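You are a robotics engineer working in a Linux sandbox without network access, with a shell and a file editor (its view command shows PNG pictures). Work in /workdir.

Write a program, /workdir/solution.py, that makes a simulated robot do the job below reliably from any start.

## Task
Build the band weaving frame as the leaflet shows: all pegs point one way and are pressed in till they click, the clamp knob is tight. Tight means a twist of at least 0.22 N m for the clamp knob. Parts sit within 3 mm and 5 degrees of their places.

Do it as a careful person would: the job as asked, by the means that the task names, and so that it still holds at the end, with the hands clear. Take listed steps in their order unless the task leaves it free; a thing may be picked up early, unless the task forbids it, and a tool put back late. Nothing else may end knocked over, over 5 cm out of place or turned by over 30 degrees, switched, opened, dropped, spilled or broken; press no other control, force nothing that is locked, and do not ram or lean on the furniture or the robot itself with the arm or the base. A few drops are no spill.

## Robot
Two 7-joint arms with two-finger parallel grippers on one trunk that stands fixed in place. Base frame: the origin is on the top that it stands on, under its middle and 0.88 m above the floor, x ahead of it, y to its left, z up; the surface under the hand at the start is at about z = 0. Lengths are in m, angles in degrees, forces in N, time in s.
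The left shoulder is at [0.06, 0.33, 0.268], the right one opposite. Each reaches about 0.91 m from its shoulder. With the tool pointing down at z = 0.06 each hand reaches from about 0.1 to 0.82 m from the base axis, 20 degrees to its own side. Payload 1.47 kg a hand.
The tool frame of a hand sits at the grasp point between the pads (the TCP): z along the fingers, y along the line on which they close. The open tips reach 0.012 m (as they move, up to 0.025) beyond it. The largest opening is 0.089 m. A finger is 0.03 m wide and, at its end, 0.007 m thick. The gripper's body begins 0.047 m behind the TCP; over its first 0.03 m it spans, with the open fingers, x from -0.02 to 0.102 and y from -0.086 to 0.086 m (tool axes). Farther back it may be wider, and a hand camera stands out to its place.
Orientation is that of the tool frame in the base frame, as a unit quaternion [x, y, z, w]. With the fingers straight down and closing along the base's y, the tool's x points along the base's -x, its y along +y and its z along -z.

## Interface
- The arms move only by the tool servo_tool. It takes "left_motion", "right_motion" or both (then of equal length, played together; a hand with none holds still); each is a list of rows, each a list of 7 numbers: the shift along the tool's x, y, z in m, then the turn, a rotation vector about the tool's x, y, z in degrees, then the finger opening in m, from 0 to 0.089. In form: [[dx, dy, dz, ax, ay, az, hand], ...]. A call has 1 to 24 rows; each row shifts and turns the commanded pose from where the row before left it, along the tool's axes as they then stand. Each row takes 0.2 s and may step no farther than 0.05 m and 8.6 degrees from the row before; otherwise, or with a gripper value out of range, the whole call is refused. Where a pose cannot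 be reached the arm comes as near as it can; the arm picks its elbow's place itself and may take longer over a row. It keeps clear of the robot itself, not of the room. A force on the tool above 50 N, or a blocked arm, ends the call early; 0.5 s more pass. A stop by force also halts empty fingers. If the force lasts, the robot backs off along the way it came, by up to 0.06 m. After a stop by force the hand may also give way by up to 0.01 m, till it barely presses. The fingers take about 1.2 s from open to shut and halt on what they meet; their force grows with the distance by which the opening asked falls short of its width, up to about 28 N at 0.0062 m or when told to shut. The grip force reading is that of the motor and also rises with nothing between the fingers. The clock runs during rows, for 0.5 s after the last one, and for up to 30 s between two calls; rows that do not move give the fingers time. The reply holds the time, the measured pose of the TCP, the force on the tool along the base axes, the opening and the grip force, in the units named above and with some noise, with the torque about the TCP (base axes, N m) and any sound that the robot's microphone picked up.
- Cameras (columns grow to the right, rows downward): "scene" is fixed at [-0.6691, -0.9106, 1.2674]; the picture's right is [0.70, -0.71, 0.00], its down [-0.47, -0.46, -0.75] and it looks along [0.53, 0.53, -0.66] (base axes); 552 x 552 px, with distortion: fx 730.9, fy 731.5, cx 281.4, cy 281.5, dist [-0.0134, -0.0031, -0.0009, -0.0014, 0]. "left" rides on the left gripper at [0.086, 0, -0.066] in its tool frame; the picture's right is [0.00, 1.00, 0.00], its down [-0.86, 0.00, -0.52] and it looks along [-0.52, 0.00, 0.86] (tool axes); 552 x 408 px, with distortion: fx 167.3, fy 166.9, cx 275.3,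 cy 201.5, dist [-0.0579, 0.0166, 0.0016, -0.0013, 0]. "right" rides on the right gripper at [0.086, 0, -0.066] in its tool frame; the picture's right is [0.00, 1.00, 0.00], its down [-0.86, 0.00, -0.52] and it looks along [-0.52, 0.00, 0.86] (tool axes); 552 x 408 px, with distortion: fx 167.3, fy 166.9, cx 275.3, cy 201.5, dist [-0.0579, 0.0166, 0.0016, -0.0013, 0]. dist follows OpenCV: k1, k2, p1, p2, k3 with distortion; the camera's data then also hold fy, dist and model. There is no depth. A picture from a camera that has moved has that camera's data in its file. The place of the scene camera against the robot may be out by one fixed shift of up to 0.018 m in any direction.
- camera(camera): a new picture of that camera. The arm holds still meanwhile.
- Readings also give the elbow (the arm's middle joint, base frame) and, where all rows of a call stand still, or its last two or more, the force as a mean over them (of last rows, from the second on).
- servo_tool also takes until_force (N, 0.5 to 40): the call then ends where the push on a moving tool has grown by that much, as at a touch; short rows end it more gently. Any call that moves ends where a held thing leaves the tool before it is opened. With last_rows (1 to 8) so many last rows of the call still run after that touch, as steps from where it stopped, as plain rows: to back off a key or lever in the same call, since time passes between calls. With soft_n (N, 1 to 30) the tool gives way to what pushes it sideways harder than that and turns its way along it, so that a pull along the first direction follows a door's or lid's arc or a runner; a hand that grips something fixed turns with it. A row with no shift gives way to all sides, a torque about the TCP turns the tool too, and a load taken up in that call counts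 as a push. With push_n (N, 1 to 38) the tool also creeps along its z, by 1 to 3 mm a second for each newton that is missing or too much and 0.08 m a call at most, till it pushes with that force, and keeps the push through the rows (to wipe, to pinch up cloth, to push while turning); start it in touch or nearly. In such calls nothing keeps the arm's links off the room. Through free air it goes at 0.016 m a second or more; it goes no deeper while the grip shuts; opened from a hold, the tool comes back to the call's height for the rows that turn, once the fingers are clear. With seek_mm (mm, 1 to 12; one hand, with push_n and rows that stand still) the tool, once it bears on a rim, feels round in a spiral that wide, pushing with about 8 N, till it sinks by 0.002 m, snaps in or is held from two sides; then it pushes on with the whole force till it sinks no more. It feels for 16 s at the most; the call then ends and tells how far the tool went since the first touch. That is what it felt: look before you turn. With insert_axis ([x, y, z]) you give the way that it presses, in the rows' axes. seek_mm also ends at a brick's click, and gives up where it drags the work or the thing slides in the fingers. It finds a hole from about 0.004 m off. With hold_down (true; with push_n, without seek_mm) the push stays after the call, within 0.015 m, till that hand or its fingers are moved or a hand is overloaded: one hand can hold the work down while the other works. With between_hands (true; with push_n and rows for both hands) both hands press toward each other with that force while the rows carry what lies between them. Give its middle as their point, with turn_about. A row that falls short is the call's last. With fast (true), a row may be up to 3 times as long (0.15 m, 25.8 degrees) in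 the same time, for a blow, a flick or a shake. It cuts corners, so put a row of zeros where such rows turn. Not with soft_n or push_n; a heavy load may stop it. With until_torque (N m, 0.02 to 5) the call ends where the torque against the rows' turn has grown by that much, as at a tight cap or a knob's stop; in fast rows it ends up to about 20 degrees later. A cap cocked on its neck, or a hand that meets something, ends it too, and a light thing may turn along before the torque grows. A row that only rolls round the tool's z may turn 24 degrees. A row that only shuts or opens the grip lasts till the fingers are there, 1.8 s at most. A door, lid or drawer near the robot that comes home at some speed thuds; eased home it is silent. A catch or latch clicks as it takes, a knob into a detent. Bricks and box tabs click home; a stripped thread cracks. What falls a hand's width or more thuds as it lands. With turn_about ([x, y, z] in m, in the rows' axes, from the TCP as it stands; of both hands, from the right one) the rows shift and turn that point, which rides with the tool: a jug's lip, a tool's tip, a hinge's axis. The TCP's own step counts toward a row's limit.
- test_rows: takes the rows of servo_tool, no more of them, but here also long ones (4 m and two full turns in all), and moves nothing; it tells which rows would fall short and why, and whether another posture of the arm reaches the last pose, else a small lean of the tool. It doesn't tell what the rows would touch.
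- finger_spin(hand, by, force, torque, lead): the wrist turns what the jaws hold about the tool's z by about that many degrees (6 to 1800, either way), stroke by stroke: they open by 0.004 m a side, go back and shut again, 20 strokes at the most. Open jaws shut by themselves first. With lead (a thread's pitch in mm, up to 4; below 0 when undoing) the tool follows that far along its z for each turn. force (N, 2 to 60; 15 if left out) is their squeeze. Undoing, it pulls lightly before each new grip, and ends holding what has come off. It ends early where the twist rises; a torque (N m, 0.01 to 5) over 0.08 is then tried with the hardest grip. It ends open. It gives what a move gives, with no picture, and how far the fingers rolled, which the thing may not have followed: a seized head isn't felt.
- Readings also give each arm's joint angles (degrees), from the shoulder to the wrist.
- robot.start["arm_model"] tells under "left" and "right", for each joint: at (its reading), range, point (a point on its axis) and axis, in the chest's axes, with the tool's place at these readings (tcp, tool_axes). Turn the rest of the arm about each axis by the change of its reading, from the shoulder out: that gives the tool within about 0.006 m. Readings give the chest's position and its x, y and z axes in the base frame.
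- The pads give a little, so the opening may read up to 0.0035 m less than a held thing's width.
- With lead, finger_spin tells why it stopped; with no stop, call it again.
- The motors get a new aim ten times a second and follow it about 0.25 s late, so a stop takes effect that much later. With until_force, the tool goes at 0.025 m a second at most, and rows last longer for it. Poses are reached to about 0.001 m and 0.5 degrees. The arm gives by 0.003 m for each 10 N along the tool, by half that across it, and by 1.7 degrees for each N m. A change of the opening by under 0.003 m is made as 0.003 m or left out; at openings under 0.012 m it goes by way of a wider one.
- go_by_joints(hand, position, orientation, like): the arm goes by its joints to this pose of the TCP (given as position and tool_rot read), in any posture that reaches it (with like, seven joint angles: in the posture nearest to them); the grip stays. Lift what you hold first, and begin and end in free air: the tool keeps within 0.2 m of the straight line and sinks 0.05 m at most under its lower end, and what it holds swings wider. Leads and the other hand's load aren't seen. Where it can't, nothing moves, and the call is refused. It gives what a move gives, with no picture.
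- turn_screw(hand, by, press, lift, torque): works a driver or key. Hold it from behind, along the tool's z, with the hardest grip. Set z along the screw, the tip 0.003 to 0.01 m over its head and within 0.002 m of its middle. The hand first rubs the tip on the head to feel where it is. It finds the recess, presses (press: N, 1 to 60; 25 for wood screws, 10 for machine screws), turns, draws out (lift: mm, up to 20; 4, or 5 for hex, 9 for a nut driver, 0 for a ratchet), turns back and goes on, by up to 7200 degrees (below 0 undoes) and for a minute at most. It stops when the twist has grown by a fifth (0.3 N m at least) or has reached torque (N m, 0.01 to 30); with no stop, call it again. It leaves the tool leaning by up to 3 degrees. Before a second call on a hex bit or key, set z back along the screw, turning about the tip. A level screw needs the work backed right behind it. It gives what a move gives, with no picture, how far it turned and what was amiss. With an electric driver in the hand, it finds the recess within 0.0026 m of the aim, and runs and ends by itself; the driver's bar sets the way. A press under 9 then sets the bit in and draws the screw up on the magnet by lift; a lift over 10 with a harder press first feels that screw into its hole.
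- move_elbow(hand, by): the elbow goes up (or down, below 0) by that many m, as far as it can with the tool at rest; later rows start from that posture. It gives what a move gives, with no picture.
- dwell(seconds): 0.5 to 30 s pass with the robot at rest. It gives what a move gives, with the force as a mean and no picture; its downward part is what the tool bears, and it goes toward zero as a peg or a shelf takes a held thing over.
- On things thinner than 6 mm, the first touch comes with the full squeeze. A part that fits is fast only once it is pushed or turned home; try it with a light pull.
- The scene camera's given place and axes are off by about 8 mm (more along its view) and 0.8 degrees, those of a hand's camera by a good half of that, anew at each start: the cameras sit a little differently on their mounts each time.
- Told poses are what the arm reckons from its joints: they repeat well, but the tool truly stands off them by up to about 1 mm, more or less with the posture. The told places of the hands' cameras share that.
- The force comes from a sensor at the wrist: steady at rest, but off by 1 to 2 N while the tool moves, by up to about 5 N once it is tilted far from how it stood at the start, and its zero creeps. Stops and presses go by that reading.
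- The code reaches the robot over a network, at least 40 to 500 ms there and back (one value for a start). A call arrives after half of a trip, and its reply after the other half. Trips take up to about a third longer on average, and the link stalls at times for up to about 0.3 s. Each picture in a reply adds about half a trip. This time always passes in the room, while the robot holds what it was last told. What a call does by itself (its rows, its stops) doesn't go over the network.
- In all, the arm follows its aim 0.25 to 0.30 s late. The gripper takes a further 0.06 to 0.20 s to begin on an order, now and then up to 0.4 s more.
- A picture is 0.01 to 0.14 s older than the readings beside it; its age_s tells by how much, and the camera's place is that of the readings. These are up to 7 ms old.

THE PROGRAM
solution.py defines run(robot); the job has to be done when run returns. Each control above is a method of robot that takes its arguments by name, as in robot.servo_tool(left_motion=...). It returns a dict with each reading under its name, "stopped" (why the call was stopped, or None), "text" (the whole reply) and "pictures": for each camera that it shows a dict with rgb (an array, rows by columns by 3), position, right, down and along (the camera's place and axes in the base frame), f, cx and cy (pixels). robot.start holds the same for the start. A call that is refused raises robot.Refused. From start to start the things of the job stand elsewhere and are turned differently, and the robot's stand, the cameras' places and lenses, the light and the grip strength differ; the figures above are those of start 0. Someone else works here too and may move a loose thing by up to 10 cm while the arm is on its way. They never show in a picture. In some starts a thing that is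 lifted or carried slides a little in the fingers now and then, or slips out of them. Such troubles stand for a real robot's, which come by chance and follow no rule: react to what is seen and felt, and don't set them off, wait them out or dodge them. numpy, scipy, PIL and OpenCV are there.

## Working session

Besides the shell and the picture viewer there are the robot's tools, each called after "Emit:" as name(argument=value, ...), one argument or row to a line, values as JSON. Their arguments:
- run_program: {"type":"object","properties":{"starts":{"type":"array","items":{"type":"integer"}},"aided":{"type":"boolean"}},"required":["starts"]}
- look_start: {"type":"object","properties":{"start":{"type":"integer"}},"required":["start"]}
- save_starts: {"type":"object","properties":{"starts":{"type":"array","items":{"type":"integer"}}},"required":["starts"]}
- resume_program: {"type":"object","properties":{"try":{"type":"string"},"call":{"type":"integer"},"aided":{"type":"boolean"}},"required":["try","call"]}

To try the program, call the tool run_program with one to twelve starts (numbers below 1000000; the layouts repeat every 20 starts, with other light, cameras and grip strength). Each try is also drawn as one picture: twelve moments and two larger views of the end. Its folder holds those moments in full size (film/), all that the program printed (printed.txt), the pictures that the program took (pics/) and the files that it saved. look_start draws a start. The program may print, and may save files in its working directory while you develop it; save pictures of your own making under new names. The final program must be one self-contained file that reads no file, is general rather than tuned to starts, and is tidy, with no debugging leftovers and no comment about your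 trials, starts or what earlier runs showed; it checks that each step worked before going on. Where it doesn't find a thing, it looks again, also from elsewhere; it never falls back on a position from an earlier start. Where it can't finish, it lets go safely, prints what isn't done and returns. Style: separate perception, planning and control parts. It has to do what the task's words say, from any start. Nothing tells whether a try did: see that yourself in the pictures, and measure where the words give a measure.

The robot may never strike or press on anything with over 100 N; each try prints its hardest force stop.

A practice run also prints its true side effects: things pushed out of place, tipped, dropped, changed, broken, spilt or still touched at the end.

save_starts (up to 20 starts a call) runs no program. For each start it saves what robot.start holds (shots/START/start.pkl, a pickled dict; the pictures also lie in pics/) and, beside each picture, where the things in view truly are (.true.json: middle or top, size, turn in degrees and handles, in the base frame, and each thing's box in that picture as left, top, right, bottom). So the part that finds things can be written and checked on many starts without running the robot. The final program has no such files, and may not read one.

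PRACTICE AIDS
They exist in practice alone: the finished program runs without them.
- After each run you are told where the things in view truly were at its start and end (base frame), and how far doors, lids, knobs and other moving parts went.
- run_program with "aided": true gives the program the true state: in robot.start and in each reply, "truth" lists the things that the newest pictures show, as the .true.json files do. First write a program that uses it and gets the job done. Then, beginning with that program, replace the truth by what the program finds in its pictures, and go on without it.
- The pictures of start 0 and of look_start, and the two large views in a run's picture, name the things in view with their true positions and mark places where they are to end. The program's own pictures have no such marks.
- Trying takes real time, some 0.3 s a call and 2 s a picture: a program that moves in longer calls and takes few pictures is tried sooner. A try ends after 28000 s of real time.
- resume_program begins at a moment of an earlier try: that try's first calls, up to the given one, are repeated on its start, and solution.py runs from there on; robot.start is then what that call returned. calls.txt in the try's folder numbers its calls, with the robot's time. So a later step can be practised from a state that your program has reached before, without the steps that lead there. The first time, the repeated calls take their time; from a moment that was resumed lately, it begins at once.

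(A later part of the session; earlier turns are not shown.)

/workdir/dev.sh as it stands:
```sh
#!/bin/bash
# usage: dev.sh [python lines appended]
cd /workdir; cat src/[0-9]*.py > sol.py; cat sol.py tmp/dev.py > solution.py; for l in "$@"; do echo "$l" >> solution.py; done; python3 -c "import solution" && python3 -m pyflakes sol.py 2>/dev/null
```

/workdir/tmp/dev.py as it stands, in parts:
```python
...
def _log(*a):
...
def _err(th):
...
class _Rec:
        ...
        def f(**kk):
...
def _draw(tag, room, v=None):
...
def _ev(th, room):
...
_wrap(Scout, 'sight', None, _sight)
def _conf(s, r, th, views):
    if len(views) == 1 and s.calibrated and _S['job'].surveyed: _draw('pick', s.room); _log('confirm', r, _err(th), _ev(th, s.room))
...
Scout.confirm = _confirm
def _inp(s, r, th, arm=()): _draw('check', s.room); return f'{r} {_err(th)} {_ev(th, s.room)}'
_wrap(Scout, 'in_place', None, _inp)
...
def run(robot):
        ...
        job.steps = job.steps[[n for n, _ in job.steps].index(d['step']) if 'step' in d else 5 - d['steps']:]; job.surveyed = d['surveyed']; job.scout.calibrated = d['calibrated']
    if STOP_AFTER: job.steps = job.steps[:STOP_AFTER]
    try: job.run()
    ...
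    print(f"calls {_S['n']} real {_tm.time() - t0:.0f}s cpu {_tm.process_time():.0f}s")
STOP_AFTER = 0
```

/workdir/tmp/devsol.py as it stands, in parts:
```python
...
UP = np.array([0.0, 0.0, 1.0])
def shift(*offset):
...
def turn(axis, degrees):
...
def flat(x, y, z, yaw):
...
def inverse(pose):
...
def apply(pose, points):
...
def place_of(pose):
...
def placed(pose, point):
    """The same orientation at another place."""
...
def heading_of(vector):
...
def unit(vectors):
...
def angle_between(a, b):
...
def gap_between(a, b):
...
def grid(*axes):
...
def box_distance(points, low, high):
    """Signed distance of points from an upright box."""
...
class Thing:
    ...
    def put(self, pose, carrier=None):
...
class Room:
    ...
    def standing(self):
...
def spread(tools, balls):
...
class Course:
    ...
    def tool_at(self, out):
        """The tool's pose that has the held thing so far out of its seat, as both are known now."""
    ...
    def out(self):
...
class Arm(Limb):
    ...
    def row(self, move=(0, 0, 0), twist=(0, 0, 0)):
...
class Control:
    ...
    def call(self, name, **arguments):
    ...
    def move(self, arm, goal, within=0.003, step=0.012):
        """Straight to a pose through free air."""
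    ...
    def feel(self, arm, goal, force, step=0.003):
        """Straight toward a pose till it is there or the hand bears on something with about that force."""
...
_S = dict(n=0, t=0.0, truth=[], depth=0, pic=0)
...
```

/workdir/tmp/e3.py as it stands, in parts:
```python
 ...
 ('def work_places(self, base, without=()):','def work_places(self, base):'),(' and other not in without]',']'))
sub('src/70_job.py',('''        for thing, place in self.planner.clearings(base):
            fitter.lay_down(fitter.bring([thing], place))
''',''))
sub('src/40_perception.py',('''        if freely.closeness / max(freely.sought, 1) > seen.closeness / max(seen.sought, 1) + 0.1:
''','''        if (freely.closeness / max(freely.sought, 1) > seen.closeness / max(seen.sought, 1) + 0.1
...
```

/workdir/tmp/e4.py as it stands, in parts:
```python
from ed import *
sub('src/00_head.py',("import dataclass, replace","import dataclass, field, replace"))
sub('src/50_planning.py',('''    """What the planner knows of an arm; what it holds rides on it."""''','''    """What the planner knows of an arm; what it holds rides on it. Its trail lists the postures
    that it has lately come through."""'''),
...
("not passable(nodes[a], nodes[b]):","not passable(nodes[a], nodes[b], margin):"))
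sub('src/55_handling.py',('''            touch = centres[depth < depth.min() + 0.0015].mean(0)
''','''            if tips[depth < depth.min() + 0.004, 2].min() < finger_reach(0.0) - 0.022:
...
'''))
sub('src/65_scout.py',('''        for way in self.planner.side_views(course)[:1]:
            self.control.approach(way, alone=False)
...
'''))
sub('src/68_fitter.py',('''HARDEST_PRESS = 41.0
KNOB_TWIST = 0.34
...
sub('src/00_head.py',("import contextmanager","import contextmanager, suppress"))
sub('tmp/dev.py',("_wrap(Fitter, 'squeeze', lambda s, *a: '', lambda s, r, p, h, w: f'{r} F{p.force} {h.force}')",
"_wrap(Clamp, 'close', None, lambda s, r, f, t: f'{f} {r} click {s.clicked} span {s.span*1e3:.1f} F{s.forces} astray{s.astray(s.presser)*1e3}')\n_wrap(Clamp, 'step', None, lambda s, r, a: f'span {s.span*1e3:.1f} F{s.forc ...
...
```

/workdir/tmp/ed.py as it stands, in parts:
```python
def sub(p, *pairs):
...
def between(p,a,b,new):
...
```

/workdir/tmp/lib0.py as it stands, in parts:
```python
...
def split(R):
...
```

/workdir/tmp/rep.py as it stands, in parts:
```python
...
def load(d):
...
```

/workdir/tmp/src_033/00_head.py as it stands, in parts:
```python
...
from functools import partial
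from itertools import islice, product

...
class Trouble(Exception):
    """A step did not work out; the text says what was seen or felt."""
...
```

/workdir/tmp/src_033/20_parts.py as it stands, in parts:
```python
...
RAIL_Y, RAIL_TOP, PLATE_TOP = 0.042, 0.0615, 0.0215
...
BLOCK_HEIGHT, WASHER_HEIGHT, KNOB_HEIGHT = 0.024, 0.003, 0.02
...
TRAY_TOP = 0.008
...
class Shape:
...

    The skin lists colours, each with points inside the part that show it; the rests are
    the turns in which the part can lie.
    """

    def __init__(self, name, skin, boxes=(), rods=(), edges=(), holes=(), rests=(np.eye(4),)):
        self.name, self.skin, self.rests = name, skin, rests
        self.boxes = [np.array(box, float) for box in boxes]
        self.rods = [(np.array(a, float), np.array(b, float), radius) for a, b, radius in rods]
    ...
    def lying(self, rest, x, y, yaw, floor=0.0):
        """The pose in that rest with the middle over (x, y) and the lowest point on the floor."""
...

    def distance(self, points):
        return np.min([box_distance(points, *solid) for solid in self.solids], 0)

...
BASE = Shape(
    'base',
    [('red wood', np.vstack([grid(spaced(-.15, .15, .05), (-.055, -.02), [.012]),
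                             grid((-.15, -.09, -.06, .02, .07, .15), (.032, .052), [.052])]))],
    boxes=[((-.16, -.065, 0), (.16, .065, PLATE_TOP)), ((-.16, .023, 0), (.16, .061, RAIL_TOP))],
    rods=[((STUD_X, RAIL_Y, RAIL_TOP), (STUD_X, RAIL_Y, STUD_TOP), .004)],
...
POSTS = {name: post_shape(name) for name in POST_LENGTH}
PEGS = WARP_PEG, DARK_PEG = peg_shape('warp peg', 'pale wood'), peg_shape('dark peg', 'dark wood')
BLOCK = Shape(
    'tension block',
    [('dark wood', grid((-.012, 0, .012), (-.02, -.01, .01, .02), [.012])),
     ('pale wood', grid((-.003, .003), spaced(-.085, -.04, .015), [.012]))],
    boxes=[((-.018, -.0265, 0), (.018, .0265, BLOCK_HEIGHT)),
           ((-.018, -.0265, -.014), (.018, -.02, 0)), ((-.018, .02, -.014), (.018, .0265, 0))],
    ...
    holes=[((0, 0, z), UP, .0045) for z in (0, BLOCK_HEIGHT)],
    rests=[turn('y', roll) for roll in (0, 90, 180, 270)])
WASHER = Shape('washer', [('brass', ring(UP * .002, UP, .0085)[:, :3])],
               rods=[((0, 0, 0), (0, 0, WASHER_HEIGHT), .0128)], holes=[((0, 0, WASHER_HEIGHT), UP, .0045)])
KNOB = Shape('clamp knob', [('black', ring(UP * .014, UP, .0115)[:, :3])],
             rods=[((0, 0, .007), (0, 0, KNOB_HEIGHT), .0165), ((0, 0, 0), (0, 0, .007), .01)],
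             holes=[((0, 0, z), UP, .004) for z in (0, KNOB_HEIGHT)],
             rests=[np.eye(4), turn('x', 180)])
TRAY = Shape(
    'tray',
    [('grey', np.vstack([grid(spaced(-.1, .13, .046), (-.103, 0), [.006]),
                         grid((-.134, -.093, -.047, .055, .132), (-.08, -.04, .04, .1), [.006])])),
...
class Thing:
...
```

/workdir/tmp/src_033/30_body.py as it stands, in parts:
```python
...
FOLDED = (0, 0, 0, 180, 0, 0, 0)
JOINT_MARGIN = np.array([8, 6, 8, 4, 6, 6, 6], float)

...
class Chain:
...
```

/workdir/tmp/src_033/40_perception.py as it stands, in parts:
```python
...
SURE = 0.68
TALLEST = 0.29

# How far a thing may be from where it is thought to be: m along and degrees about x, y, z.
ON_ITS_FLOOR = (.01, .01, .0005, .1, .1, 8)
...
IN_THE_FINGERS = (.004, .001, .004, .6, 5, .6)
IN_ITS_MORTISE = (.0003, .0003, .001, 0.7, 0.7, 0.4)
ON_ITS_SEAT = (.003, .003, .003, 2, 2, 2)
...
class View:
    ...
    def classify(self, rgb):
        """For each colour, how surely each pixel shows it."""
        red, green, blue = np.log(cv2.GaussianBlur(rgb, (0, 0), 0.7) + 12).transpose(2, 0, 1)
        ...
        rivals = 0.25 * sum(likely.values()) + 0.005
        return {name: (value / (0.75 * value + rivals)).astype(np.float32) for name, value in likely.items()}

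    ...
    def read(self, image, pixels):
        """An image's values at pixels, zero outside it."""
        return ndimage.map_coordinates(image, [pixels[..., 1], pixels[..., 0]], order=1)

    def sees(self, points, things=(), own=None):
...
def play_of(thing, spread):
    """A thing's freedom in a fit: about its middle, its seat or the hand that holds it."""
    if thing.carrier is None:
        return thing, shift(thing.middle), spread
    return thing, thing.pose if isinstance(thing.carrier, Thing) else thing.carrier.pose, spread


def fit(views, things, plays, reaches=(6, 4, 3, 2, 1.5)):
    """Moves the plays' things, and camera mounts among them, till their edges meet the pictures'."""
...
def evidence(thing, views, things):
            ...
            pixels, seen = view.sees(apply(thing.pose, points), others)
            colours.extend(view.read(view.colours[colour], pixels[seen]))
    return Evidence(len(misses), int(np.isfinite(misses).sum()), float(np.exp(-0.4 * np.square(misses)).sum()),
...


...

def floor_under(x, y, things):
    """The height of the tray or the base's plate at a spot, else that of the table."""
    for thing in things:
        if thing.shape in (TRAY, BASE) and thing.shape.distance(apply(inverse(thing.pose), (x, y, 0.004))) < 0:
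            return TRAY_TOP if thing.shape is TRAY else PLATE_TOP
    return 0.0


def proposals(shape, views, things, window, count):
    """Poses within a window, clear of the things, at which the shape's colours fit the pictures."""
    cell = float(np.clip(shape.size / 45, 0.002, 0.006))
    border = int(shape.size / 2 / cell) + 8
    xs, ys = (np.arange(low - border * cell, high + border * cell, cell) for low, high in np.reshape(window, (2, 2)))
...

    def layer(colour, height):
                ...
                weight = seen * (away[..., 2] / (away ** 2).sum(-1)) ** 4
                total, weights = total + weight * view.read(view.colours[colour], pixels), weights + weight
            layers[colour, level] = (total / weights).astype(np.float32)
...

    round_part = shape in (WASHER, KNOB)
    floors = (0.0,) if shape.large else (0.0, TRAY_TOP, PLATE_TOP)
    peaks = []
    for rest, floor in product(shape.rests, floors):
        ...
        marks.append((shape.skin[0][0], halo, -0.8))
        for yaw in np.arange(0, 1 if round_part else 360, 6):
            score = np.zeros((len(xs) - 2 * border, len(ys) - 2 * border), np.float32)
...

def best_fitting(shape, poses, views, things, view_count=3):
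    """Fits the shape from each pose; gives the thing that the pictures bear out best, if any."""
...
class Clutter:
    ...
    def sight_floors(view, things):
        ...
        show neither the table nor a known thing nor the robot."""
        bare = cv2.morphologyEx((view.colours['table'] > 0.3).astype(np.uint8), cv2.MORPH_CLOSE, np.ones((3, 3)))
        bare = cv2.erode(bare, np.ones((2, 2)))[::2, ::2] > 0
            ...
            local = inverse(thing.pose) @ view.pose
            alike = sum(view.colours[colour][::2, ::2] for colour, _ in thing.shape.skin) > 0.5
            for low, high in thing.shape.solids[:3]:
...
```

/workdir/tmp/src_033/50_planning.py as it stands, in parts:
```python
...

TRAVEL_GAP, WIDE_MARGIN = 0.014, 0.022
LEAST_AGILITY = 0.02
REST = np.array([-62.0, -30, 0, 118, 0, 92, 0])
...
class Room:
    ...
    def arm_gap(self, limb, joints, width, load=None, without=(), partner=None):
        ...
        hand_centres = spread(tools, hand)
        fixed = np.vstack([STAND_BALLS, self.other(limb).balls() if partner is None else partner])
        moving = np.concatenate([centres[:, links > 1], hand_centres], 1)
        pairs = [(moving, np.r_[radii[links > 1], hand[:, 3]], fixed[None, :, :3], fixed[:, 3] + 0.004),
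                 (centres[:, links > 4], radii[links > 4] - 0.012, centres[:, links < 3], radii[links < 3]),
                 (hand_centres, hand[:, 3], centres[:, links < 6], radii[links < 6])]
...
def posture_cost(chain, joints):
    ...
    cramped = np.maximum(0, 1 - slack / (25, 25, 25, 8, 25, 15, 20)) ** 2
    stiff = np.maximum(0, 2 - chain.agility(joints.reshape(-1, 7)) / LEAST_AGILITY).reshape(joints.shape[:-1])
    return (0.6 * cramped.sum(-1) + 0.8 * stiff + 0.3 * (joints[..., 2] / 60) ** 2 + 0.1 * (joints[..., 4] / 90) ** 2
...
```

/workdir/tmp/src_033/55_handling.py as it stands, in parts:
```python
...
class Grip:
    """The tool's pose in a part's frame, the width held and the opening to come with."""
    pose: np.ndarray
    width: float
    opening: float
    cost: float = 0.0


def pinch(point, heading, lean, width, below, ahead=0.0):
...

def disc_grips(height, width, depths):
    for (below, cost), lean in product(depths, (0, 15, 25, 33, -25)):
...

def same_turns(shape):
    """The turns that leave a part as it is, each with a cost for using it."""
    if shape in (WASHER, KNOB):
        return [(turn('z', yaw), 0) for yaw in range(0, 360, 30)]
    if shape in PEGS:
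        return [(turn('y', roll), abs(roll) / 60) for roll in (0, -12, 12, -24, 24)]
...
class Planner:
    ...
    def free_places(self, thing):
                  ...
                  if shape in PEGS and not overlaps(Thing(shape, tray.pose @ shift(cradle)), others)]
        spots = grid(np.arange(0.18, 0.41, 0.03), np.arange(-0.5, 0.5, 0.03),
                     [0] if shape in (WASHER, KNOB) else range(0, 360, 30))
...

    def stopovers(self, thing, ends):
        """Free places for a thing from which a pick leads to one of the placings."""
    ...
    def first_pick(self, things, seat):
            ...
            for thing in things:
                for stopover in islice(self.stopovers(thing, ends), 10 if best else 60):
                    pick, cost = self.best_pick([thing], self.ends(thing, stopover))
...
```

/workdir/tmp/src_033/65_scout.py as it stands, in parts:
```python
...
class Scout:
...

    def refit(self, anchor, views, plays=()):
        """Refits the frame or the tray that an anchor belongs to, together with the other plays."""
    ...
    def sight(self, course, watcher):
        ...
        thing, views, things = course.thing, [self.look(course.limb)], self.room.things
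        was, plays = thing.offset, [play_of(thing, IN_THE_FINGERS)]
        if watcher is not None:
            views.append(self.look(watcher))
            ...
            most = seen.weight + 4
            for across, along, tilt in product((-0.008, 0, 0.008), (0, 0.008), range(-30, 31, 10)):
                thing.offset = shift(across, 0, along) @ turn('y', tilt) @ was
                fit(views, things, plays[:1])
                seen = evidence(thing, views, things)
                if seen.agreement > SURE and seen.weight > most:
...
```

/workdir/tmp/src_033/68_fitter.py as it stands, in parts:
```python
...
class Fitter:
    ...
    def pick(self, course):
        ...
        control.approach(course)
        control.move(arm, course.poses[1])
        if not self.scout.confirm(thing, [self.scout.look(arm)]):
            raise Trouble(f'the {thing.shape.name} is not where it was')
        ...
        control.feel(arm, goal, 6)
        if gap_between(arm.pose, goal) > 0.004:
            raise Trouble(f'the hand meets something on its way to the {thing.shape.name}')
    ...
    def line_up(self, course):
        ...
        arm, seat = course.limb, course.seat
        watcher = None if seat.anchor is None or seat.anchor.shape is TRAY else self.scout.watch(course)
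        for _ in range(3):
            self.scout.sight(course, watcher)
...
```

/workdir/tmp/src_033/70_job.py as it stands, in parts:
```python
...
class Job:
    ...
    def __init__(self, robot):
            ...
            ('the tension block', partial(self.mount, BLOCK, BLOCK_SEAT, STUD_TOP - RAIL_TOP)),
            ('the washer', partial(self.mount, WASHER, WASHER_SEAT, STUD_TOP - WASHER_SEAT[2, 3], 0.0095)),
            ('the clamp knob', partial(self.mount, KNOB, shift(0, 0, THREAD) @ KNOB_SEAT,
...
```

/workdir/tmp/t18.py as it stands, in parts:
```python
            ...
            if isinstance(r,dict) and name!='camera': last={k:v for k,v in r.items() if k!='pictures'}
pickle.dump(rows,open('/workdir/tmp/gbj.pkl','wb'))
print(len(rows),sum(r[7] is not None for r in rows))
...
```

```bash
cd /workdir/tmp && cat > e1.py <<'E'
from ed import *
sub('src/30_body.py',
 ("JOINT_MARGIN = np.array([8, 6, 8, 4, 6, 6, 6], float)","JOINT_MARGIN = np.array([8, 6, 8, 4, 16, 6, 6], float)"))
sub('src/50_planning.py',
 ("TRAVEL_GAP, WIDE_MARGIN = 0.014, 0.022\nLEAST_AGILITY = 0.02","TRAVEL_GAP, WIDE_MARGIN, BETWEEN_LINKS = 0.014, 0.022, 0.02\nLEAST_AGILITY = 0.032"),
 ("""        fixed = np.vstack([STAND_BALLS, self.other(limb).balls() if partner is None else partner])
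        moving = np.concatenate([centres[:, links > 1], hand_centres], 1)
        pairs = [(moving, np.r_[radii[links > 1], hand[:, 3]], fixed[None, :, :3], fixed[:, 3] + 0.004),
""","""        partner = self.other(limb).balls() if partner is None else partner
        fixed, limbs = np.vstack([STAND_BALLS, partner]), partner[partner[:, 3] >= radii.min()]
        moving = np.concatenate([centres[:, links > 1], hand_centres], 1)
        pairs = [(moving, np.r_[radii[links > 1], hand[:, 3]], fixed[None, :, :3], fixed[:, 3] + 0.004),
                 (centres[:, links > 1], radii[links > 1], limbs[None, :, :3], limbs[:, 3] + BETWEEN_LINKS),
"""),
 ("stiff = np.maximum(0, 2 - chain.agility(joints.reshape(-1, 7)) / LEAST_AGILITY)","stiff = np.maximum(0, 2.5 - 2 * chain.agility(joints.reshape(-1, 7)) / LEAST_AGILITY)"),
)
sub('src/40_perception.py',
 ('''"""For each colour, how surely each pixel shows it."""''','''"""For each colour, how surely each pixel shows it, from 0 to 255."""'''),
 ("return {name: (value / (0.75 * value + rivals)).astype(np.float32) for name, value in likely.items()}",
  "return {name: (255 * value / (0.75 * value + rivals)).astype(np.uint8) for name, value in likely.items()}"),
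 ("""        return ndimage.map_coordinates(image, [pixels[..., 1], pixels[..., 0]], order=1)
""","""        return ndimage.map_coordinates(image, [pixels[..., 1], pixels[..., 0]], np.float32, order=1)

    def shows(self, colour, pixels):
        return self.read(self.colours[colour], pixels) / 255
"""),
 ("view.read(view.colours[colour], pixels[seen])","view.shows(colour, pixels[seen])"),
 ("view.read(view.colours[colour], pixels)","view.shows(colour, pixels)"),
 ("view.colours['table'] > 0.3","view.colours['table'] > 76"),
 ("alike = sum(view.colours[colour][::2, ::2] for colour, _ in thing.shape.skin) > 0.5","alike = sum(view.colours[colour][::2, ::2] / 255 for colour, _ in thing.shape.skin) > 0.5"),
)
E
python3 e1.py && python3 - <<'E'
import sys; sys.path.insert(0,'/workdir/tmp')
from ed import *
sub('tmp/dev.py',("    if STOP_AFTER: job.steps","    if SKIP: job.steps = [s for s in job.steps if not any(k in s[0] for k in SKIP)]\n    if STOP_AFTER: job.steps"),("STOP_AFTER = 0","STOP_AFTER = 0\nSKIP = ()"))
E
(time python3 t14.py 033_start26 033_start27 033_start30) 2>&1 | cut -c1-150 | grep -v side_views
```

```text
===== 033_start26
base [ 234.2 -124.2] -79.79558803469097 -> (array([ 300., -120.]), 95.0, np.float64(2.260034723432593))
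short post
first_pick -> g6 right c0.10 at[ 293 -344   32] z[-0.48, 0.03, -0.87] q[ -4   3   1 151   0  55   0]  [0.9s]
onward -> right c0.42 at[ 280 -142  158] z[-0.87, -0.08, -0.48] q[  25   19    0  116   18  104 -166] [0.0s]
tall post
first_pick -> g5 right c0.10 at[ 304 -439   31] z[-0.34, 0.06, -0.94] q[-22   1   1 153  -5  46  -7]  [0.9s]
onward -> right c0.33 at[268  -7 178] z[-0.94, -0.08, -0.34] q[  36   33    0   96   32  114 -154] [0.0s]
short post 0
first_pick -> g4 right c0.26 at[330 275  39] z[0.21, 0.0, -0.98] q[  70   47   -2   81  -13   48 -102]  [5.3s]
onward -> right c0.00 at[ 316 -139  101] z[-0.21, -0.02, -0.98] q[ 33  -9   1 148   7  52  23] [0.5s]
      back 1 left c0.67 at[ 224 -140  100] z[0.45, -0.21, -0.87] q[ 75   9   0 134 -56  28 -81]
short post 1
first_pick -> g10 left c1.93 at[209 272  38] z[0.21, 0.2, -0.96] q[ 63  -4   1 168 142 -27 -81]  [4.0s]
onward -> left c0.00 at[ 316 -139  151] z[-0.21, -0.02, -0.98] q[  57   21    0  103   12   63 -124] [0.6s]
      back 1 right c1.71 at[ 224 -137  150] z[0.41, -0.58, -0.71] q[  78  -12    0  149  -32   79 -121]
short post 2
first_pick -> g2 right c0.20 at[335 183  36] z[-0.0, 0.0, -1.0] q[  62   35    0  101    0   44 -118]  [10.8s]
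onward -> right c0.00 at[ 311 -139  198] z[0.0, -0.0, -1.0] q[ 34 -29   3 149   2  60  31] [0.7s]
      back 9 left c0.59 at[ 222 -139  194] z[0.64, -0.3, -0.71] q[ 81  -3   0 136 -67  40 -72]
tall post 0
first_pick -> g4 right c0.26 at[330 229  39] z[0.21, 0.0, -0.98] q[  67   39    0   95  -16   42 -101]  [3.8s]
onward -> right c0.00 at[304  -4  98] z[-0.21, -0.02, -0.98] q[ 49   6   0 132  11  51  37] [0.3s]
      back 3 left c1.21 at[213 -19  97] z[0.41, 0.29, -0.87] q[ 80   5   0 136 -33  57 -43]
tall post 1
first_pick -> g4 right c0.50 at[330 321  39] z[0.21, 0.0, -0.98] q[  70   58    1   62  -15   57 -102]  [2.9s]
onward -> right c0.00 at[304  -4 144] z[-0.21, -0.02, -0.98] q[ 49   1   0 130  10  59  38] [0.4s]
      back 11 left c0.74 at[211 -20 137] z[0.58, 0.41, -0.71] q[ 86   9   2 128 -38  76 143]
tall post 2
first_pick -> g18 right c0.90 at[221 225  42] z[0.0, 0.21, -0.98] q[ 74  29   0 114   8  25  67]  [3.1s]
onward -> right c0.00 at[294  -5 195] z[-0.0, 0.0, -1.0] q[  54  -11    0  134    0   57 -131] [0.5s]
      back 3 left c0.86 at[210 -21 177] z[0.71, 0.5, -0.5] q[ 93  14   0 120 -43  92 -34]
tall post 3
first_pick -> g5 left c0.80 at[227 318  40] z[-0.42, 0.19, -0.89] q[  11  -12    0  166   -8   54 -160]  [12.8s]
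onward -> left c0.01 at[288  -6 237] z[0.42, 0.04, -0.91] q[ 65 -18   1 138 -29  55  87] [0.6s]
      back 1 right c1.20 at[210 -21 223] z[0.71, 0.5, -0.5] q[ 76 -50   2 174 -83  35 -72]
block
first_pick -> g0 left c0.00 at[354 110  55] z[0.0, 0.0, -1.0] q[  37    0    0  150    0   30 -143]  [0.8s]
onward -> left c0.04 at[ 269 -248   90] z[0.0, -0.0, -1.0] q[70 36  0 89  0 54 75] [0.0s]
washer
first_pick -> g1 left c0.10 at[211 168  38] z[-0.12, 0.23, -0.97] q[ 49 -13   1 166  -4  42  -9]  [2.7s]
onward -> left c0.00 at[ 271 -250  115] z[-0.15, 0.21, -0.97] q[69 50  0 60  4 85 13] [0.1s]
knob
first_pick -> g0 left c0.00 at[210 100  35] z[0.0, 0.0, -1.0] q[  57  -12    0  168    0   23 -123]  [2.5s]
onward -> left c0.00 at[ 269 -248  121] z[-0.0, 0.0, -1.0] q[ 70  34   0  88   0  58 -45] [0.1s]
strokes -> 240 left c1.03 at[ 269 -248  121] z[0.0, -0.0, -1.0] q[  69   34    1   88   -1   58 -149] [0.5s]
===== 033_start27
base [235.8 -36. ] 161.49476564262392 -> (array([310., -30.]), 100.0, np.float64(0.9166666666666666))
short post
first_pick -> g0 right c0.62 at[ 296 -248   30] z[-0.68, 0.2, -0.71] q[   1   17    4  138   15   69 -169]  [1.0s]
onward -> right c0.00 at[292 -54 187] z[-0.7, -0.12, -0.71] q[ 37  14   0 110  19  97  22] [0.0s]
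tall post
first_pick -> g6 right c0.10 at[ 303 -334   31] z[-0.48, 0.01, -0.87] q[ -1   4   1 149   0  55   0]  [0.9s]
onward -> right c0.01 at[269  80 181] z[-0.86, -0.15, -0.48] q[  45   40    0   79   33  112 -147] [0.0s]
short post 0
first_pick -> g4 right c0.26 at[331 283  38] z[0.21, 0.0, -0.98] q[  70   49   -2   78  -13   49 -102]  [4.5s]
onward -> right c0.00 at[327 -47 101] z[-0.2, -0.04, -0.98] q[ 43   3   0 134   8  53  28] [0.6s]
      back 4 left c0.42 at[236 -63 100] z[0.49, 0.09, -0.87] q[ 77   6   0 136 -44  46 -59]
short post 1
first_pick -> g18 left c2.14 at[221 379  42] z[0.0, -0.21, -0.98] q[  66  -42  -79  162  132  -41 -148]  [4.5s]
onward -> left c0.20 at[317 -45 155] z[0.04, -0.2, -0.98] q[  54   -4    0  137    9   36 -123] [1.7s]
      back 2 right c2.46 at[236 -72 144] z[0.54, 0.45, -0.71] q[  30  -38   23  167 -138   -6  -26]
short post 2
first_pick -> g9 left c0.20 at[336 375  35] z[0.0, 0.0, -1.0] q[ -9 -11   0 167   0  23  -9]  [7.8s]
onward -> left c0.00 at[322 -48 198] z[-0.0, 0.0, -1.0] q[  55    0    0  122    0   58 -115] [0.6s]
      back 1 right c1.24 at[234 -52 193] z[0.62, -0.74, -0.26] q[  89   18    0  121  -41  107 -117]
tall post 0
first_pick -> g4 right c0.63 at[331 329  38] z[0.21, 0.0, -0.98] q[  71   60    0   58  -13   59 -103]  [3.2s]
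onward -> right c0.00 at[304  86  98] z[-0.2, -0.04, -0.98] q[ 56  18   0 116  11  55  39] [0.4s]
      back 6 left c0.94 at[212  69  97] z[0.66, -0.24, -0.71] q[  76  -27    0  174  -86   36 -139]
tall post 1
first_pick -> g4 left c1.85 at[331 418  38] z[0.21, 0.2, -0.96] q[-107  -24   79  158 -116  -21  -87]  [2.7s]
onward -> left c0.00 at[304  86 144] z[-0.2, -0.04, -0.98] q[ 39 -11   1 143  11  57  43] [0.5s]
      back 8 right c0.64 at[212  77 143] z[0.47, -0.17, -0.87] q[ 82   5   0 128 -35  59 -56]
tall post 2
first_pick -> g4 left c1.85 at[212 424  38] z[0.21, -0.2, -0.96] q[ 40 -44 -76 165 130 -34  12]  [4.6s]
onward -> left c0.00 at[304  86 190] z[-0.2, -0.04, -0.98] q[ 40 -15  -1 138  10  65  45] [0.6s]
      back 12 right c0.39 at[213  70 189] z[0.49, 0.09, -0.87] q[ 80 -11   0 140 -40  47 -83]
tall post 3
first_pick -> g5 left c0.78 at[227 326  39] z[-0.42, 0.19, -0.89] q[  15  -13   -6  166  -10   53 -160]  [11.8s]
onward -> left c0.01 at[288  83 237] z[0.42, 0.07, -0.91] q[ 58 -35   3 151 -26  58  83] [0.7s]
      back 2 right c1.17 at[209  78 223] z[0.81, -0.3, -0.5] q[ 96  11   0 117 -51  89 -45]
block
first_pick -> g5 left c0.00 at[355 210  55] z[0.0, 0.0, -1.0] q[ 21  -8   1 160   0  28  22]  [1.2s]
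onward -> left c0.00 at[ 290 -160   90] z[-0.0, 0.0, -1.0] q[  65   23    0  110    0   46 -105] [0.0s]
washer
first_pick -> g2 left c0.17 at[214 267  38] z[-0.37, 0.21, -0.91] q[ 24 -14   1 168  -3  51  -3]  [2.8s]
onward -> left c0.00 at[ 291 -165  116] z[-0.07, 0.42, -0.91] q[ 67  42   0  73  -5  89 -11] [0.1s]
knob
first_pick -> g1 left c0.11 at[212 199  37] z[-0.22, 0.13, -0.97] q[ 38 -17   1 170   4  42   6]  [2.9s]
onward -> left c0.00 at[ 291 -163  124] z[-0.04, 0.25, -0.97] q[ 66  32   0  89  -4  74 -12] [0.2s]
strokes -> 240 left c0.13 at[ 290 -160  121] z[0.0, -0.0, -1.0] q[  65   20    0  109    0   51 -150] [0.6s]
===== 033_start30
base [247.9 -66.5] 179.7791125349399 -> (array([310., -40.]), 105.00000000000001, np.float64(1.2))
short post
first_pick -> g6 left c0.11 at[ 213 -229   31] z[-0.48, 0.01, -0.87] q[66 45 -1 86 29 66 48]  [1.0s]
onward -> left c0.09 at[294 -65 158] z[-0.84, -0.23, -0.48] q[  37   30    0  100   44   95 -143] [0.0s]
tall post
first_pick -> g5 right c0.10 at[ 339 -339   30] z[-0.34, -0.02, -0.94] q[ -1   3   1 150  -2  47  -3]  [1.0s]
onward -> right c0.02 at[259  65 178] z[-0.91, -0.24, -0.34] q[  45   46    0   74   34  122 -150] [0.0s]
short post 0
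first_pick -> g4 right c0.48 at[320 276  39] z[0.21, -0.0, -0.98] q[  70   47    0   82  -15   48 -100]  [5.3s]
onward -> right c0.00 at[329 -56 101] z[-0.2, -0.05, -0.98] q[ 42   3   0 135   7  53  23] [0.6s]
      back 3 left c0.60 at[239 -80 100] z[0.48, 0.13, -0.87] q[ 78  10   0 131 -41  50 -57]
short post 1
first_pick -> g18 left c2.27 at[210 372  43] z[-0.0, -0.21, -0.98] q[  62  -38  -77  163  137  -38 -154]  [2.5s]
onward -> left c0.00 at[319 -58 156] z[-0.0, 0.0, -1.0] q[  56    4    0  124    0   51 -109] [0.5s]
      back 1 right c1.39 at[236 -81 138] z[0.84, 0.22, -0.5] q[ 84 -32   2 176 -85  54 -42]
short post 2
first_pick -> g2 right c0.20 at[325 322  36] z[-0.0, -0.0, -1.0] q[  68   63    0   52    0   65 -112]  [8.6s]
onward -> right c0.00 at[324 -57 198] z[0.0, -0.0, -1.0] q[ 44 -15   1 138   0  57  31] [0.7s]
      back 12 left c0.28 at[237 -80 194] z[0.68, 0.18, -0.71] q[ 86   4   0 125 -47  70 -54]
tall post 0
first_pick -> g4 right c0.93 at[320 365  38] z[0.21, 0.2, -0.96] q[ 69  58   3  65 -15  43 -98]  [5.5s]
onward -> right c0.00 at[294  75  98] z[-0.2, -0.05, -0.98] q[ 57  16   0 118  10  55  36] [0.3s]
      back 3 left c1.35 at[204  58  97] z[0.48, -0.13, -0.87] q[ 73 -25  -2 170 -58  30 -74]
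tall post 1
first_pick -> g4 left c0.52 at[320 416  38] z[0.21, -0.2, -0.96] q[-23 -14   1 171  45  23 118]  [2.9s]
onward -> left c0.00 at[294  75 144] z[-0.2, -0.05, -0.98] q[ 41 -12   1 144  12  56  49] [0.4s]
      back 6 right c0.82 at[207  44 143] z[0.35, 0.35, -0.87] q[  70  -17   -3  159  -50   15 -112]
tall post 2
first_pick -> g18 left c1.02 at[211 421  42] z[-0.0, -0.41, -0.91] q[-48 -21   0 173  22  49 -65]  [4.3s]
onward -> left c0.20 at[285  68 194] z[-0.05, 0.2, -0.98] q[  52  -13    0  135   -5   69 -111] [0.9s]
      back 1 right c1.54 at[204  60 189] z[0.5, -0.5, -0.71] q[ 88  15   0 110 -31  89  53]
tall post 3
first_pick -> g5 left c0.81 at[216 319  40] z[-0.42, 0.19, -0.89] q[  12  -15    0  168   -8   54 -160]  [11.2s]
onward -> left c0.01 at[279  71 237] z[0.41, 0.11, -0.91] q[ 61 -31   3 148 -27  61  91] [0.6s]
      back 1 right c1.00 at[205  42 223] z[0.61, 0.61, -0.5] q[  71  -33    3  163 -104   24  -58]
block
first_pick -> g5 left c0.00 at[344 203  55] z[0.0, 0.0, -1.0] q[ 23 -10   1 161   0  29  24]  [1.1s]
onward -> left c0.00 at[ 302 -172   90] z[-0.0, 0.0, -1.0] q[  64   26    0  106    0   48 -101] [0.0s]
washer
first_pick -> g2 left c0.17 at[203 261  38] z[-0.36, 0.22, -0.91] q[ 27 -16   1 169  -2  52  -3]  [2.8s]
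onward -> left c0.00 at[ 303 -176  116] z[-0.11, 0.41, -0.91] q[66 47  0 66 -4 92 -8] [0.1s]
knob
first_pick -> g1 left c0.12 at[201 192  38] z[-0.22, 0.13, -0.97] q[ 41 -18   1 170   5  43   8]  [2.6s]
onward -> left c0.00 at[ 302 -174  124] z[-0.07, 0.25, -0.97] q[66 35  0 84 -2 76 -9] [0.1s]
strokes -> 240 left c0.14 at[ 302 -172  121] z[0.0, -0.0, -1.0] q[  64   23    0  105    0   52 -131] [0.6s]

real	4m23.928s
user	4m17.250s
sys	0m0.447s
```

```bash
cd /workdir/tmp && cat > e2.py <<'E'
from ed import *
sub('src/20_parts.py',
 ("""    The skin lists colours, each with points inside the part that show it; the rests are
    the turns in which the part can lie.
    \"\"\"

    def __init__(self, name, skin, boxes=(), rods=(), edges=(), holes=(), rests=(np.eye(4),)):
        self.name, self.skin, self.rests = name, skin, rests
""","""    The skin lists colours, each with points inside the part that show it. The rests are the
    turns in which the part can lie, the right way up first; a part that is too far over for a
    hand to right it at once is first laid down half way.
    \"\"\"

    def __init__(self, name, skin, boxes=(), rods=(), edges=(), holes=(), rests=(np.eye(4),), half_way=()):
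        self.name, self.skin = name, skin
        self.rests, self.chosen_rests = [*rests, *half_way], [rests[0], *half_way]
"""),
 ("    rests=[turn('y', roll) for roll in (0, 90, 180, 270)])","    rests=[turn('y', roll) for roll in (0, 90, 180, 270)], half_way=[turn('x', -90)])"),
 ("holes=[((0, 0, WASHER_HEIGHT), UP, .0045)])","holes=[((0, 0, WASHER_HEIGHT), UP, .0045)],\n               rests=[np.eye(4), turn('x', 90)])"),
 ("             rests=[np.eye(4), turn('x', 180)])\n","             rests=[np.eye(4), turn('x', 180)], half_way=[turn('x', 90)])\nDISCS = WASHER, KNOB\n"),
 ("""    def distance(self, points):
""","""    def yaws(self, rest, step):
        \"\"\"The turns about the upright that make a difference to the part in that rest.\"\"\"
        return range(0, 1 if self in DISCS and abs(rest[2, 2]) > 0.5 else 360, step)

    def distance(self, points):
"""))
sub('src/40_perception.py',
 ("""    round_part = shape in (WASHER, KNOB)
    floors = (0.0,) if shape.large else (0.0, TRAY_TOP, PLATE_TOP)
""","""    floors = FLOORS[:1 if shape.large else None if shape in DISCS else 3]
"""),
 ("for yaw in np.arange(0, 1 if round_part else 360, 6):","for yaw in shape.yaws(rest, 15 if shape in DISCS else 6):"),
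 ("TALLEST = 0.29\n","TALLEST = 0.29\nFLOORS = (0.0, TRAY_TOP, PLATE_TOP, RAIL_TOP, RAIL_TOP + BLOCK_HEIGHT)\n"))
between('src/40_perception.py','def floor_under','def proposals','''def floor_under(x, y, things):
    """The height of the tray, the base or the block on its rail at a spot, else that of the table."""
    tops = [0.0]
    for thing in things:
        boxes = {TRAY: 1, BASE: 2, BLOCK: int(thing.carrier is not None)}.get(thing.shape, 0)
        spot = apply(inverse(thing.pose), (x, y, 0))[:2]
        tops += [thing.pose[2, 3] + high[2] for low, high in thing.shape.boxes[:boxes]
                 if box_distance(spot, low[:2], high[:2]) < 0]
    return max(tops)


''')
sub('src/55_handling.py',
 ('''    """The tool's pose in a part's frame, the width held and the opening to come with."""''',
  '''    """The tool's pose in a part's frame, the width held and the opening to come with; for a
    grounded grip the finger tips have to be on what the part lies on."""'''),
 ("""    opening: float
    cost: float = 0.0
""","""    opening: float
    cost: float = 0.0
    grounded: bool = False
"""),
 ("""    if shape in (WASHER, KNOB):
        return [(turn('z', yaw), 0) for yaw in range(0, 360, 30)]
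""","""    if shape in DISCS:
        sides = [np.eye(4)] + [shift(0, 0, WASHER_HEIGHT) @ turn('x', 180)] * (shape is WASHER)
        return [(side @ turn('z', yaw), 0) for side in sides for yaw in range(0, 360, 30)]
"""))
between('src/55_handling.py','def disc_grips','def same_turns','''def block_grips():
    for (below, cost), heading, lean in product(((.02, 0), (.013, 0.4)), (-90, 90), (0, -15, 15, -28, 28)):
        yield Grip(pinch((0, 0, BLOCK_HEIGHT), heading, lean, .036, below), .036, .05, cost + abs(lean) / 100)
    beside, upside_down = ((0, -.018, .005), .038, .014), ((0, -.004, .012), .036, .009)
    for rest, (point, width, below) in zip(BLOCK.rests[1:4], (beside, upside_down, beside)):
        yield Grip(inverse(rest) @ pinch(apply(rest, point), -90, 28, width, below), width, width + 0.014)


def disc_grips(shape, height, width, holds):
    """Each hold gives the rest, lean, depth and offset of the finger tips, and the cost."""
    for rest, lean, below, ahead, cost in holds:
        rest = shape.rests[rest]
        pose = inverse(rest) @ pinch(apply(rest, (0, 0, height)), 0, lean, width, below, ahead)
        yield Grip(pose, width, width + 0.016, cost, grounded=below < 0.002)


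def upright_holds(below):
    return [(0, lean, below, -0.014 * np.sin(np.radians(lean)), abs(lean) / 150) for lean in (0, 15, 25, 33, -25)]


GRIPS = {
    BASE: [Grip(pinch((0, RAIL_Y, RAIL_TOP), heading, lean, .038, .022), .038, .064, abs(lean) / 100)
           for heading in (0, 180) for lean in (0, -15, 15)],
    BLOCK: list(block_grips()),
    WASHER: list(disc_grips(WASHER, .0015, .0255, upright_holds(.0092) + [
        (0, 0, .0009, 0, 0.5), (0, 15, .0012, -.01, 1.5), (0, -15, .0012, .01, 1.5), (0, 30, .0125, .0015, 1.0)])),
    KNOB: list(disc_grips(KNOB, .0135, .034, upright_holds(.0115) + [
        (0, 30, .0115, -.002, 0.4), (1, 30, .0055, -.002, 0.4)])),
    **dict.fromkeys(PEGS, list(peg_grips())),
    **{shape: list(post_grips(shape)) for shape in POSTS.values()}}


''')
between('src/55_handling.py',"        spots = grid(np.arange(0.18, 0.41, 0.03)","    def stopovers",'''        by_rest = []
        for rest in shape.chosen_rests:
            spots = grid(np.arange(0.18, 0.41, 0.03), np.arange(-0.5, 0.5, 0.03), shape.yaws(rest, 30))
            poses = np.array([shape.lying(rest, *spot) for spot in spots])
            gaps = room.gap(spread(poses, shape.balls), shape.balls[:, 3], others, floor=False)
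            costs = 0.5 + 30 * (0.04 - gaps) + 2 * np.hypot(spots[:, 0] - 0.32, (spots[:, 1] - thing.middle[1]) / 2)
            by_rest.append([Seat(poses[k], cost=costs[k]) for k in np.argsort(costs)[:400] if gaps[k] > 0.016])
        return places + [place for group in zip_longest(*by_rest) for place in group if place]

''')
sub('src/55_handling.py',("10 if best else 60","10 if best else 120"))
sub('src/00_head.py',("import islice, product","import islice, product, zip_longest"))
sub('src/65_scout.py',
 ("    def refit(self, anchor",'''    def recheck(self, thing, arm):
        """Refits a loose thing from a hand over it, and sees that its neighbours have stayed too."""
        views, things, was = [self.look(arm)], self.room.standing(), thing.offset
        if settle(thing, views, things).agreement < sure_of(thing.shape):
            thing.offset = was
            raise Trouble(f'the {thing.shape.name} is not where it was')
        for other in things:
            if other is not thing and other.carrier is None and has_moved(other, views, things):
                raise Trouble(f'the {other.shape.name} is not where it was')

    def refit(self, anchor'''))
sub('src/40_perception.py',
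 ("def best_fitting(",'''def has_moved(thing, views, things):
    """Whether views that show a loose thing's place well speak against its being there."""
    seen = evidence(thing, views, things)
    if seen.sought < 16 or seen.agreement > SURE or np.linalg.norm(thing.middle - views[0].eye) > 0.3:
        return False
    was = thing.pose
    with thing.supposed_at(was):
        fit(views, things, [play_of(thing, ON_ITS_FLOOR)])
        return evidence(thing, views, things).agreement < 0.6 * SURE or gap_between(thing.pose, was) > 0.008


def best_fitting('''))
between('src/68_fitter.py',"        control.move(arm, course.poses[1])\n        if not self.scout.confirm","        if gap_between(arm.pose, goal) > 0.004:",
'''        goal = course.poses[-1]
        for height in (0.08, 0.04):
            control.move(arm, shift(0, 0, height) @ goal)
            self.scout.recheck(thing, arm)
            goal = thing.pose @ course.twin @ grip.pose
            if gap_between(goal, course.poses[-1]) > 0.008 or angle_between(goal, course.poses[-1]) > 8:
                raise Trouble(f'the {thing.shape.name} has shifted')
        control.move(arm, shift(0, 0, 0.03) @ goal, 0.001)
        control.feel(arm, shift(0, 0, -0.003 * grip.grounded) @ goal, 4 if grip.grounded else 6)
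''')
sub('src/70_job.py',("WASHER_SEAT[2, 3], 0.0095)","WASHER_SEAT[2, 3], 0.012)"))
between('tmp/dev.py',"def _conf(s, r, th","def _inp(",'''_rc = Scout.recheck
def _recheck(self, th, arm):
    try: _rc(self, th, arm)
    finally: _draw('pick', self.room); _log('recheck', _err(th), _ev(th, self.room))
Scout.recheck = _recheck
''')
E
python3 e2.py && cd .. && ./dev.sh && cd tmp && cat > t32.py <<'E'
"""false alarms of has_moved in recorded pick pictures"""
from t23 import *
import re
for d in sys.argv[1:]:
    L=open(f'/workdir/runs/{d}/log.txt').read().split('\n'); sns=sorted(int(f[-8:-4]) for f in glob.glob(f'/workdir/runs/{d}/s[01]*.pkl')); rec=rep.load(d); rep.load=lambda d,rec=rec: rec
    for l in L:
        m=re.match(r'\s*(\d+)\s+\d+\s+(confirm \w+|recheck) (.*?)( err|@)',l)
        if not m: continue
        n=int(m[1]); sn=max(s for s in sns if s<n)
        if any(re.match(r'\s*(\d+)\s+\d+\s+(slide_in)',x) and sn<int(x.split()[0])<n for x in L): continue
        job,_=state(d,sn,n); v=view(job,rec,n); things=job.room.standing(); t0=time.process_time(); out=[]
        for t in things:
            if t.carrier is None:
                e=M.evidence(t,[v],things); mv=M.has_moved(t,[v],things)
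                if mv or e.sought>=16 and e.agreement<.5 and np.linalg.norm(t.middle-v.eye)<.3: out.append(f'{"!!" if mv else ""}{M._err(t)[:32]} {e.found}/{e.sought} c{e.colour:.2f} d{np.linalg.norm(t.middle-v.eye):.2f}')
        if out: print(d,n,m[3],out,round(time.process_time()-t0,1))
    import importlib; importlib.reload(rep)
E
python3 t32.py 033_start22 033_start23 033_start25 033_start26 033_start27 033_start28 033_start30 2>&1 | cut -c1-330
```

```text
python3.13: can't open file '/workdir/t32.py': [Errno 2] No such file or directory
```

```bash
cd /workdir && ./dev.sh; echo rc $?; python3 -m pyflakes sol.py; cd tmp && cat > t32.py <<'E'
"""false alarms of has_moved in recorded pick pictures"""
from t23 import *
import re
for d in sys.argv[1:]:
    L=open(f'/workdir/runs/{d}/log.txt').read().split('\n'); sns=sorted(int(f[-8:-4]) for f in glob.glob(f'/workdir/runs/{d}/s[01]*.pkl')); rec=rep.load(d); rep.load=lambda d,rec=rec: rec
    for l in L:
        m=re.match(r'\s*(\d+)\s+\d+\s+(confirm \w+|recheck) (.*?)( err|@)',l)
        if not m: continue
        n=int(m[1]); sn=max(s for s in sns if s<n)
        if any(re.match(r'\s*(\d+)\s+\d+\s+(slide_in)',x) and sn<int(x.split()[0])<n for x in L): continue
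        job,_=state(d,sn,n); v=view(job,rec,n); things=job.room.standing(); t0=time.process_time(); out=[]
        for t in things:
            if t.carrier is None:
                e=M.evidence(t,[v],things); mv=M.has_moved(t,[v],things)
                if mv or e.sought>=16 and e.agreement<.5 and np.linalg.norm(t.middle-v.eye)<.3: out.append(f'{"!!" if mv else ""}{M._err(t)[:32]} {e.found}/{e.sought} c{e.colour:.2f} d{np.linalg.norm(t.middle-v.eye):.2f}')
        if out: print(d,n,m[3],out,round(time.process_time()-t0,1))
    import importlib; importlib.reload(rep)
E
python3 t32.py 033_start22 033_start23 033_start25 033_start26 033_start27 033_start28 033_start30 2>&1 | cut -c1-330
```

```text
rc 1
033_start22 796 clamp knob ['base err[ 0.1  0.2 -0.6] yaw 100 20/53 c0.99 d0.24'] 0.1
033_start23 124 short post ['!!base err[66.4 -7.7 -0.5] yaw 100 1/102 c0.53 d0.27'] 0.0
033_start23 723 warp peg ['warp peg err[ 1.6 -2.   1.4] yaw 18/37 c0.95 d0.15'] 0.1
033_start23 932 tension block ['leaflet@[513 143 132] 3/17 c0.79 d0.21'] 0.0
033_start25 190 warp peg ['washer err[ 0.2  0.7 -0.8] yaw - 14/16 c0.22 d0.22'] 0.1
033_start25 340 warp peg ['tray err[ 1.6 -2.3 -0.6] yaw -81 11/26 c0.75 d0.19'] 0.1
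033_start25 404 warp peg ['warp peg err[ 1.9 -1.1  0.3] yaw 10/35 c0.97 d0.14', 'warp peg err[ 2.8 -0.9  0.4] yaw 7/33 c0.96 d0.16', 'clamp knob err[ 0.6 -1.2 -0. ] y 8/19 c0.54 d0.21'] 0.1
033_start26 287 warp peg ['!!tension block err[  2.1 -32.     34/88 c0.09 d0.27'] 0.1
033_start26 454 warp peg ['!!tension block err[  2.1 -33.     30/94 c0.11 d0.19'] 0.1
033_start26 520 warp peg ['!!tension block err[  0.1 -23.     32/94 c0.12 d0.24'] 0.1
033_start26 584 warp peg ['!!tension block err[  0.1 -23.     23/94 c0.09 d0.21'] 0.1
033_start26 640 warp peg ['!!tension block err[  0.1 -23.     9/64 c0.07 d0.19'] 0.1
033_start27 727 washer ['clamp knob err[ 1.1 -1.9 -0.1] y 17/34 c0.60 d0.16'] 0.0
033_start28 196 warp peg ['!!washer err[ 0.9 -0.9 -0.4] yaw - 27/29 c0.03 d0.22'] 0.1
033_start30 126 short post ['!!base err[-16.   26.8  -0.5] yaw  2/34 c0.98 d0.21'] 0.0
033_start30 631 warp peg ['warp peg err[ 0.1 -1.   1.6] yaw 12/33 c0.97 d0.14', '!!washer err[-0.2 -0.1 -0.2] yaw - 14/17 c0.24 d0.22'] 0.1
033_start30 880 tension block ['leaflet@[511  45 134] 0/17 c0.84 d0.19'] 0.0
033_start30 951 clamp knob ['base err[-2.1  1.  -0.9] yaw 104 3/28 c0.99 d0.24'] 0.1
python3.13: No module named pyflakes
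```

```bash
cd /workdir/tmp && cat > e3.py <<'E'
from ed import *
sub('src/40_perception.py',("if seen.sought < 16 or seen.agreement > SURE or np.linalg.norm(thing.middle - views[0].eye) > 0.3:",
 "if seen.sought < 16 or seen.found > 0.75 * seen.sought or np.linalg.norm(thing.middle - views[0].eye) > 0.3:"),
 ("IN_ITS_MORTISE =","SLID_DOWN = (.0004, .001, .004, .6, 2, .6)\nIN_ITS_MORTISE ="),
 ('''def fit(views''','''def play_in_hand(thing):
    """A held thing's freedom, and the slides in the fingers to try a fit from. A disc is too small to
    be placed along the line of sight, so it is taken to have slid downward, if at all."""
    tool = thing.carrier.pose
    if thing.shape in DISCS:
        frame, spread = flat(*thing.middle, heading_of(tool[:3, 1]) - 90), SLID_DOWN
        slides = product([0], (-0.004, -0.008), (-6, 6))
    else:
        frame, spread = tool, IN_THE_FINGERS
        slides = product((-0.008, 0, 0.008), (0, 0.008), range(-30, 31, 10))
    return (thing, frame, spread), [frame @ shift(x, 0, z) @ turn('y', tilt) @ inverse(frame) for x, z, tilt in slides]


def fit(views'''),
 ('''    """A thing's freedom in a fit: about its middle, its seat or the hand that holds it."""
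    if thing.carrier is None:
        return thing, shift(thing.middle), spread
    return thing, thing.pose if isinstance(thing.carrier, Thing) else thing.carrier.pose, spread
''','''    """A thing's freedom in a fit: about its middle if it is loose, else about its seat."""
    return thing, shift(thing.middle) if thing.carrier is None else thing.pose, spread
'''))
sub('src/65_scout.py',
 ("        was, plays = thing.offset, [play_of(thing, IN_THE_FINGERS)]\n","        play, slides = play_in_hand(thing)\n        was, plays = thing.pose, [play]\n"),
 ("""            for across, along, tilt in product((-0.008, 0, 0.008), (0, 0.008), range(-30, 31, 10)):
                thing.offset = shift(across, 0, along) @ turn('y', tilt) @ was
                fit(views, things, plays[:1])
""","""            for slide in slides:
                thing.put(slide @ was, thing.carrier)
                fit(views, things, [play])
"""))
sub('src/68_fitter.py',
 ("        watcher = None if seat.anchor is None or seat.anchor.shape is TRAY else self.scout.watch(course)\n",
  "        watched = seat.anchor is not None and seat.anchor.shape is not TRAY and course.thing.shape not in DISCS\n        watcher = self.scout.watch(course) if watched else None\n"))
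E
python3 e3.py; cat > exp1.py <<'E'
SKIP = ('peg',)
_si = Fitter.slide_in
def _exp(self, course, force=6.0):
    if course.thing.shape not in DISCS or course.seat.anchor is None: return _si(self, course, force)
    control, arm, seat = self.control, course.limb, course.seat
    y = unit(arm.pose[:3, 1] * (1, 1, 0)); x = np.cross(y, UP)
    for (dx, dy), push in [((0, 0), 8), ((2.5, 0), 8), ((-2.5, 0), 5), ((0, 2.5), 8), ((0, -2.5), 5), ((-3.5, 2), 8), ((3.5, -2), 8), ((0, 0), 5)]:
        control.move(arm, shift(0, 0, .012) @ placed(arm.pose, np.r_[arm.pose[:2, 3], course.tool_at(seat.entry)[2, 3]]), step=.004)
        control.move(arm, course.tool_at(seat.entry + .012), .001)
        self.scout.sight(course, None)
        control.move(arm, shift((x * dx + y * dy) / 1e3) @ course.tool_at(seat.entry + 0.006), 0.001)
        t0 = _S['t']
        r = control.call('servo_tool', **{arm.hand + '_motion': [arm.row()]}, push_n=push, seek_mm=5, insert_axis=(arm.pose[:3, :3].T @ -seat.outward).tolist())
        off = place_of(arm.pose) - place_of(course.tool_at(0))
        _log('SEEK', course.thing.shape.name, dx, dy, push, f'out {course.out*1e3:.1f} at {off@x*1e3:.1f} {off@y*1e3:.1f} t {_S["t"]-t0:.1f} F{arm.force}', r['stopped'], [l for l in r['text'].split('\n') if not any(l.startswith(k) for k in ('left_', 'right_', 'time_s', 'chest', 'stops so'))])
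        if course.out < seat.short + .004 and (dx, dy, push) == (0, 0, 5): return
    control.move(arm, shift(0, 0, .012) @ arm.pose)
    return _si(self, course, force)
Fitter.slide_in = _exp
E
cd .. && ./dev.sh "$(cat tmp/exp1.py)"
```

```text
(no output)
```

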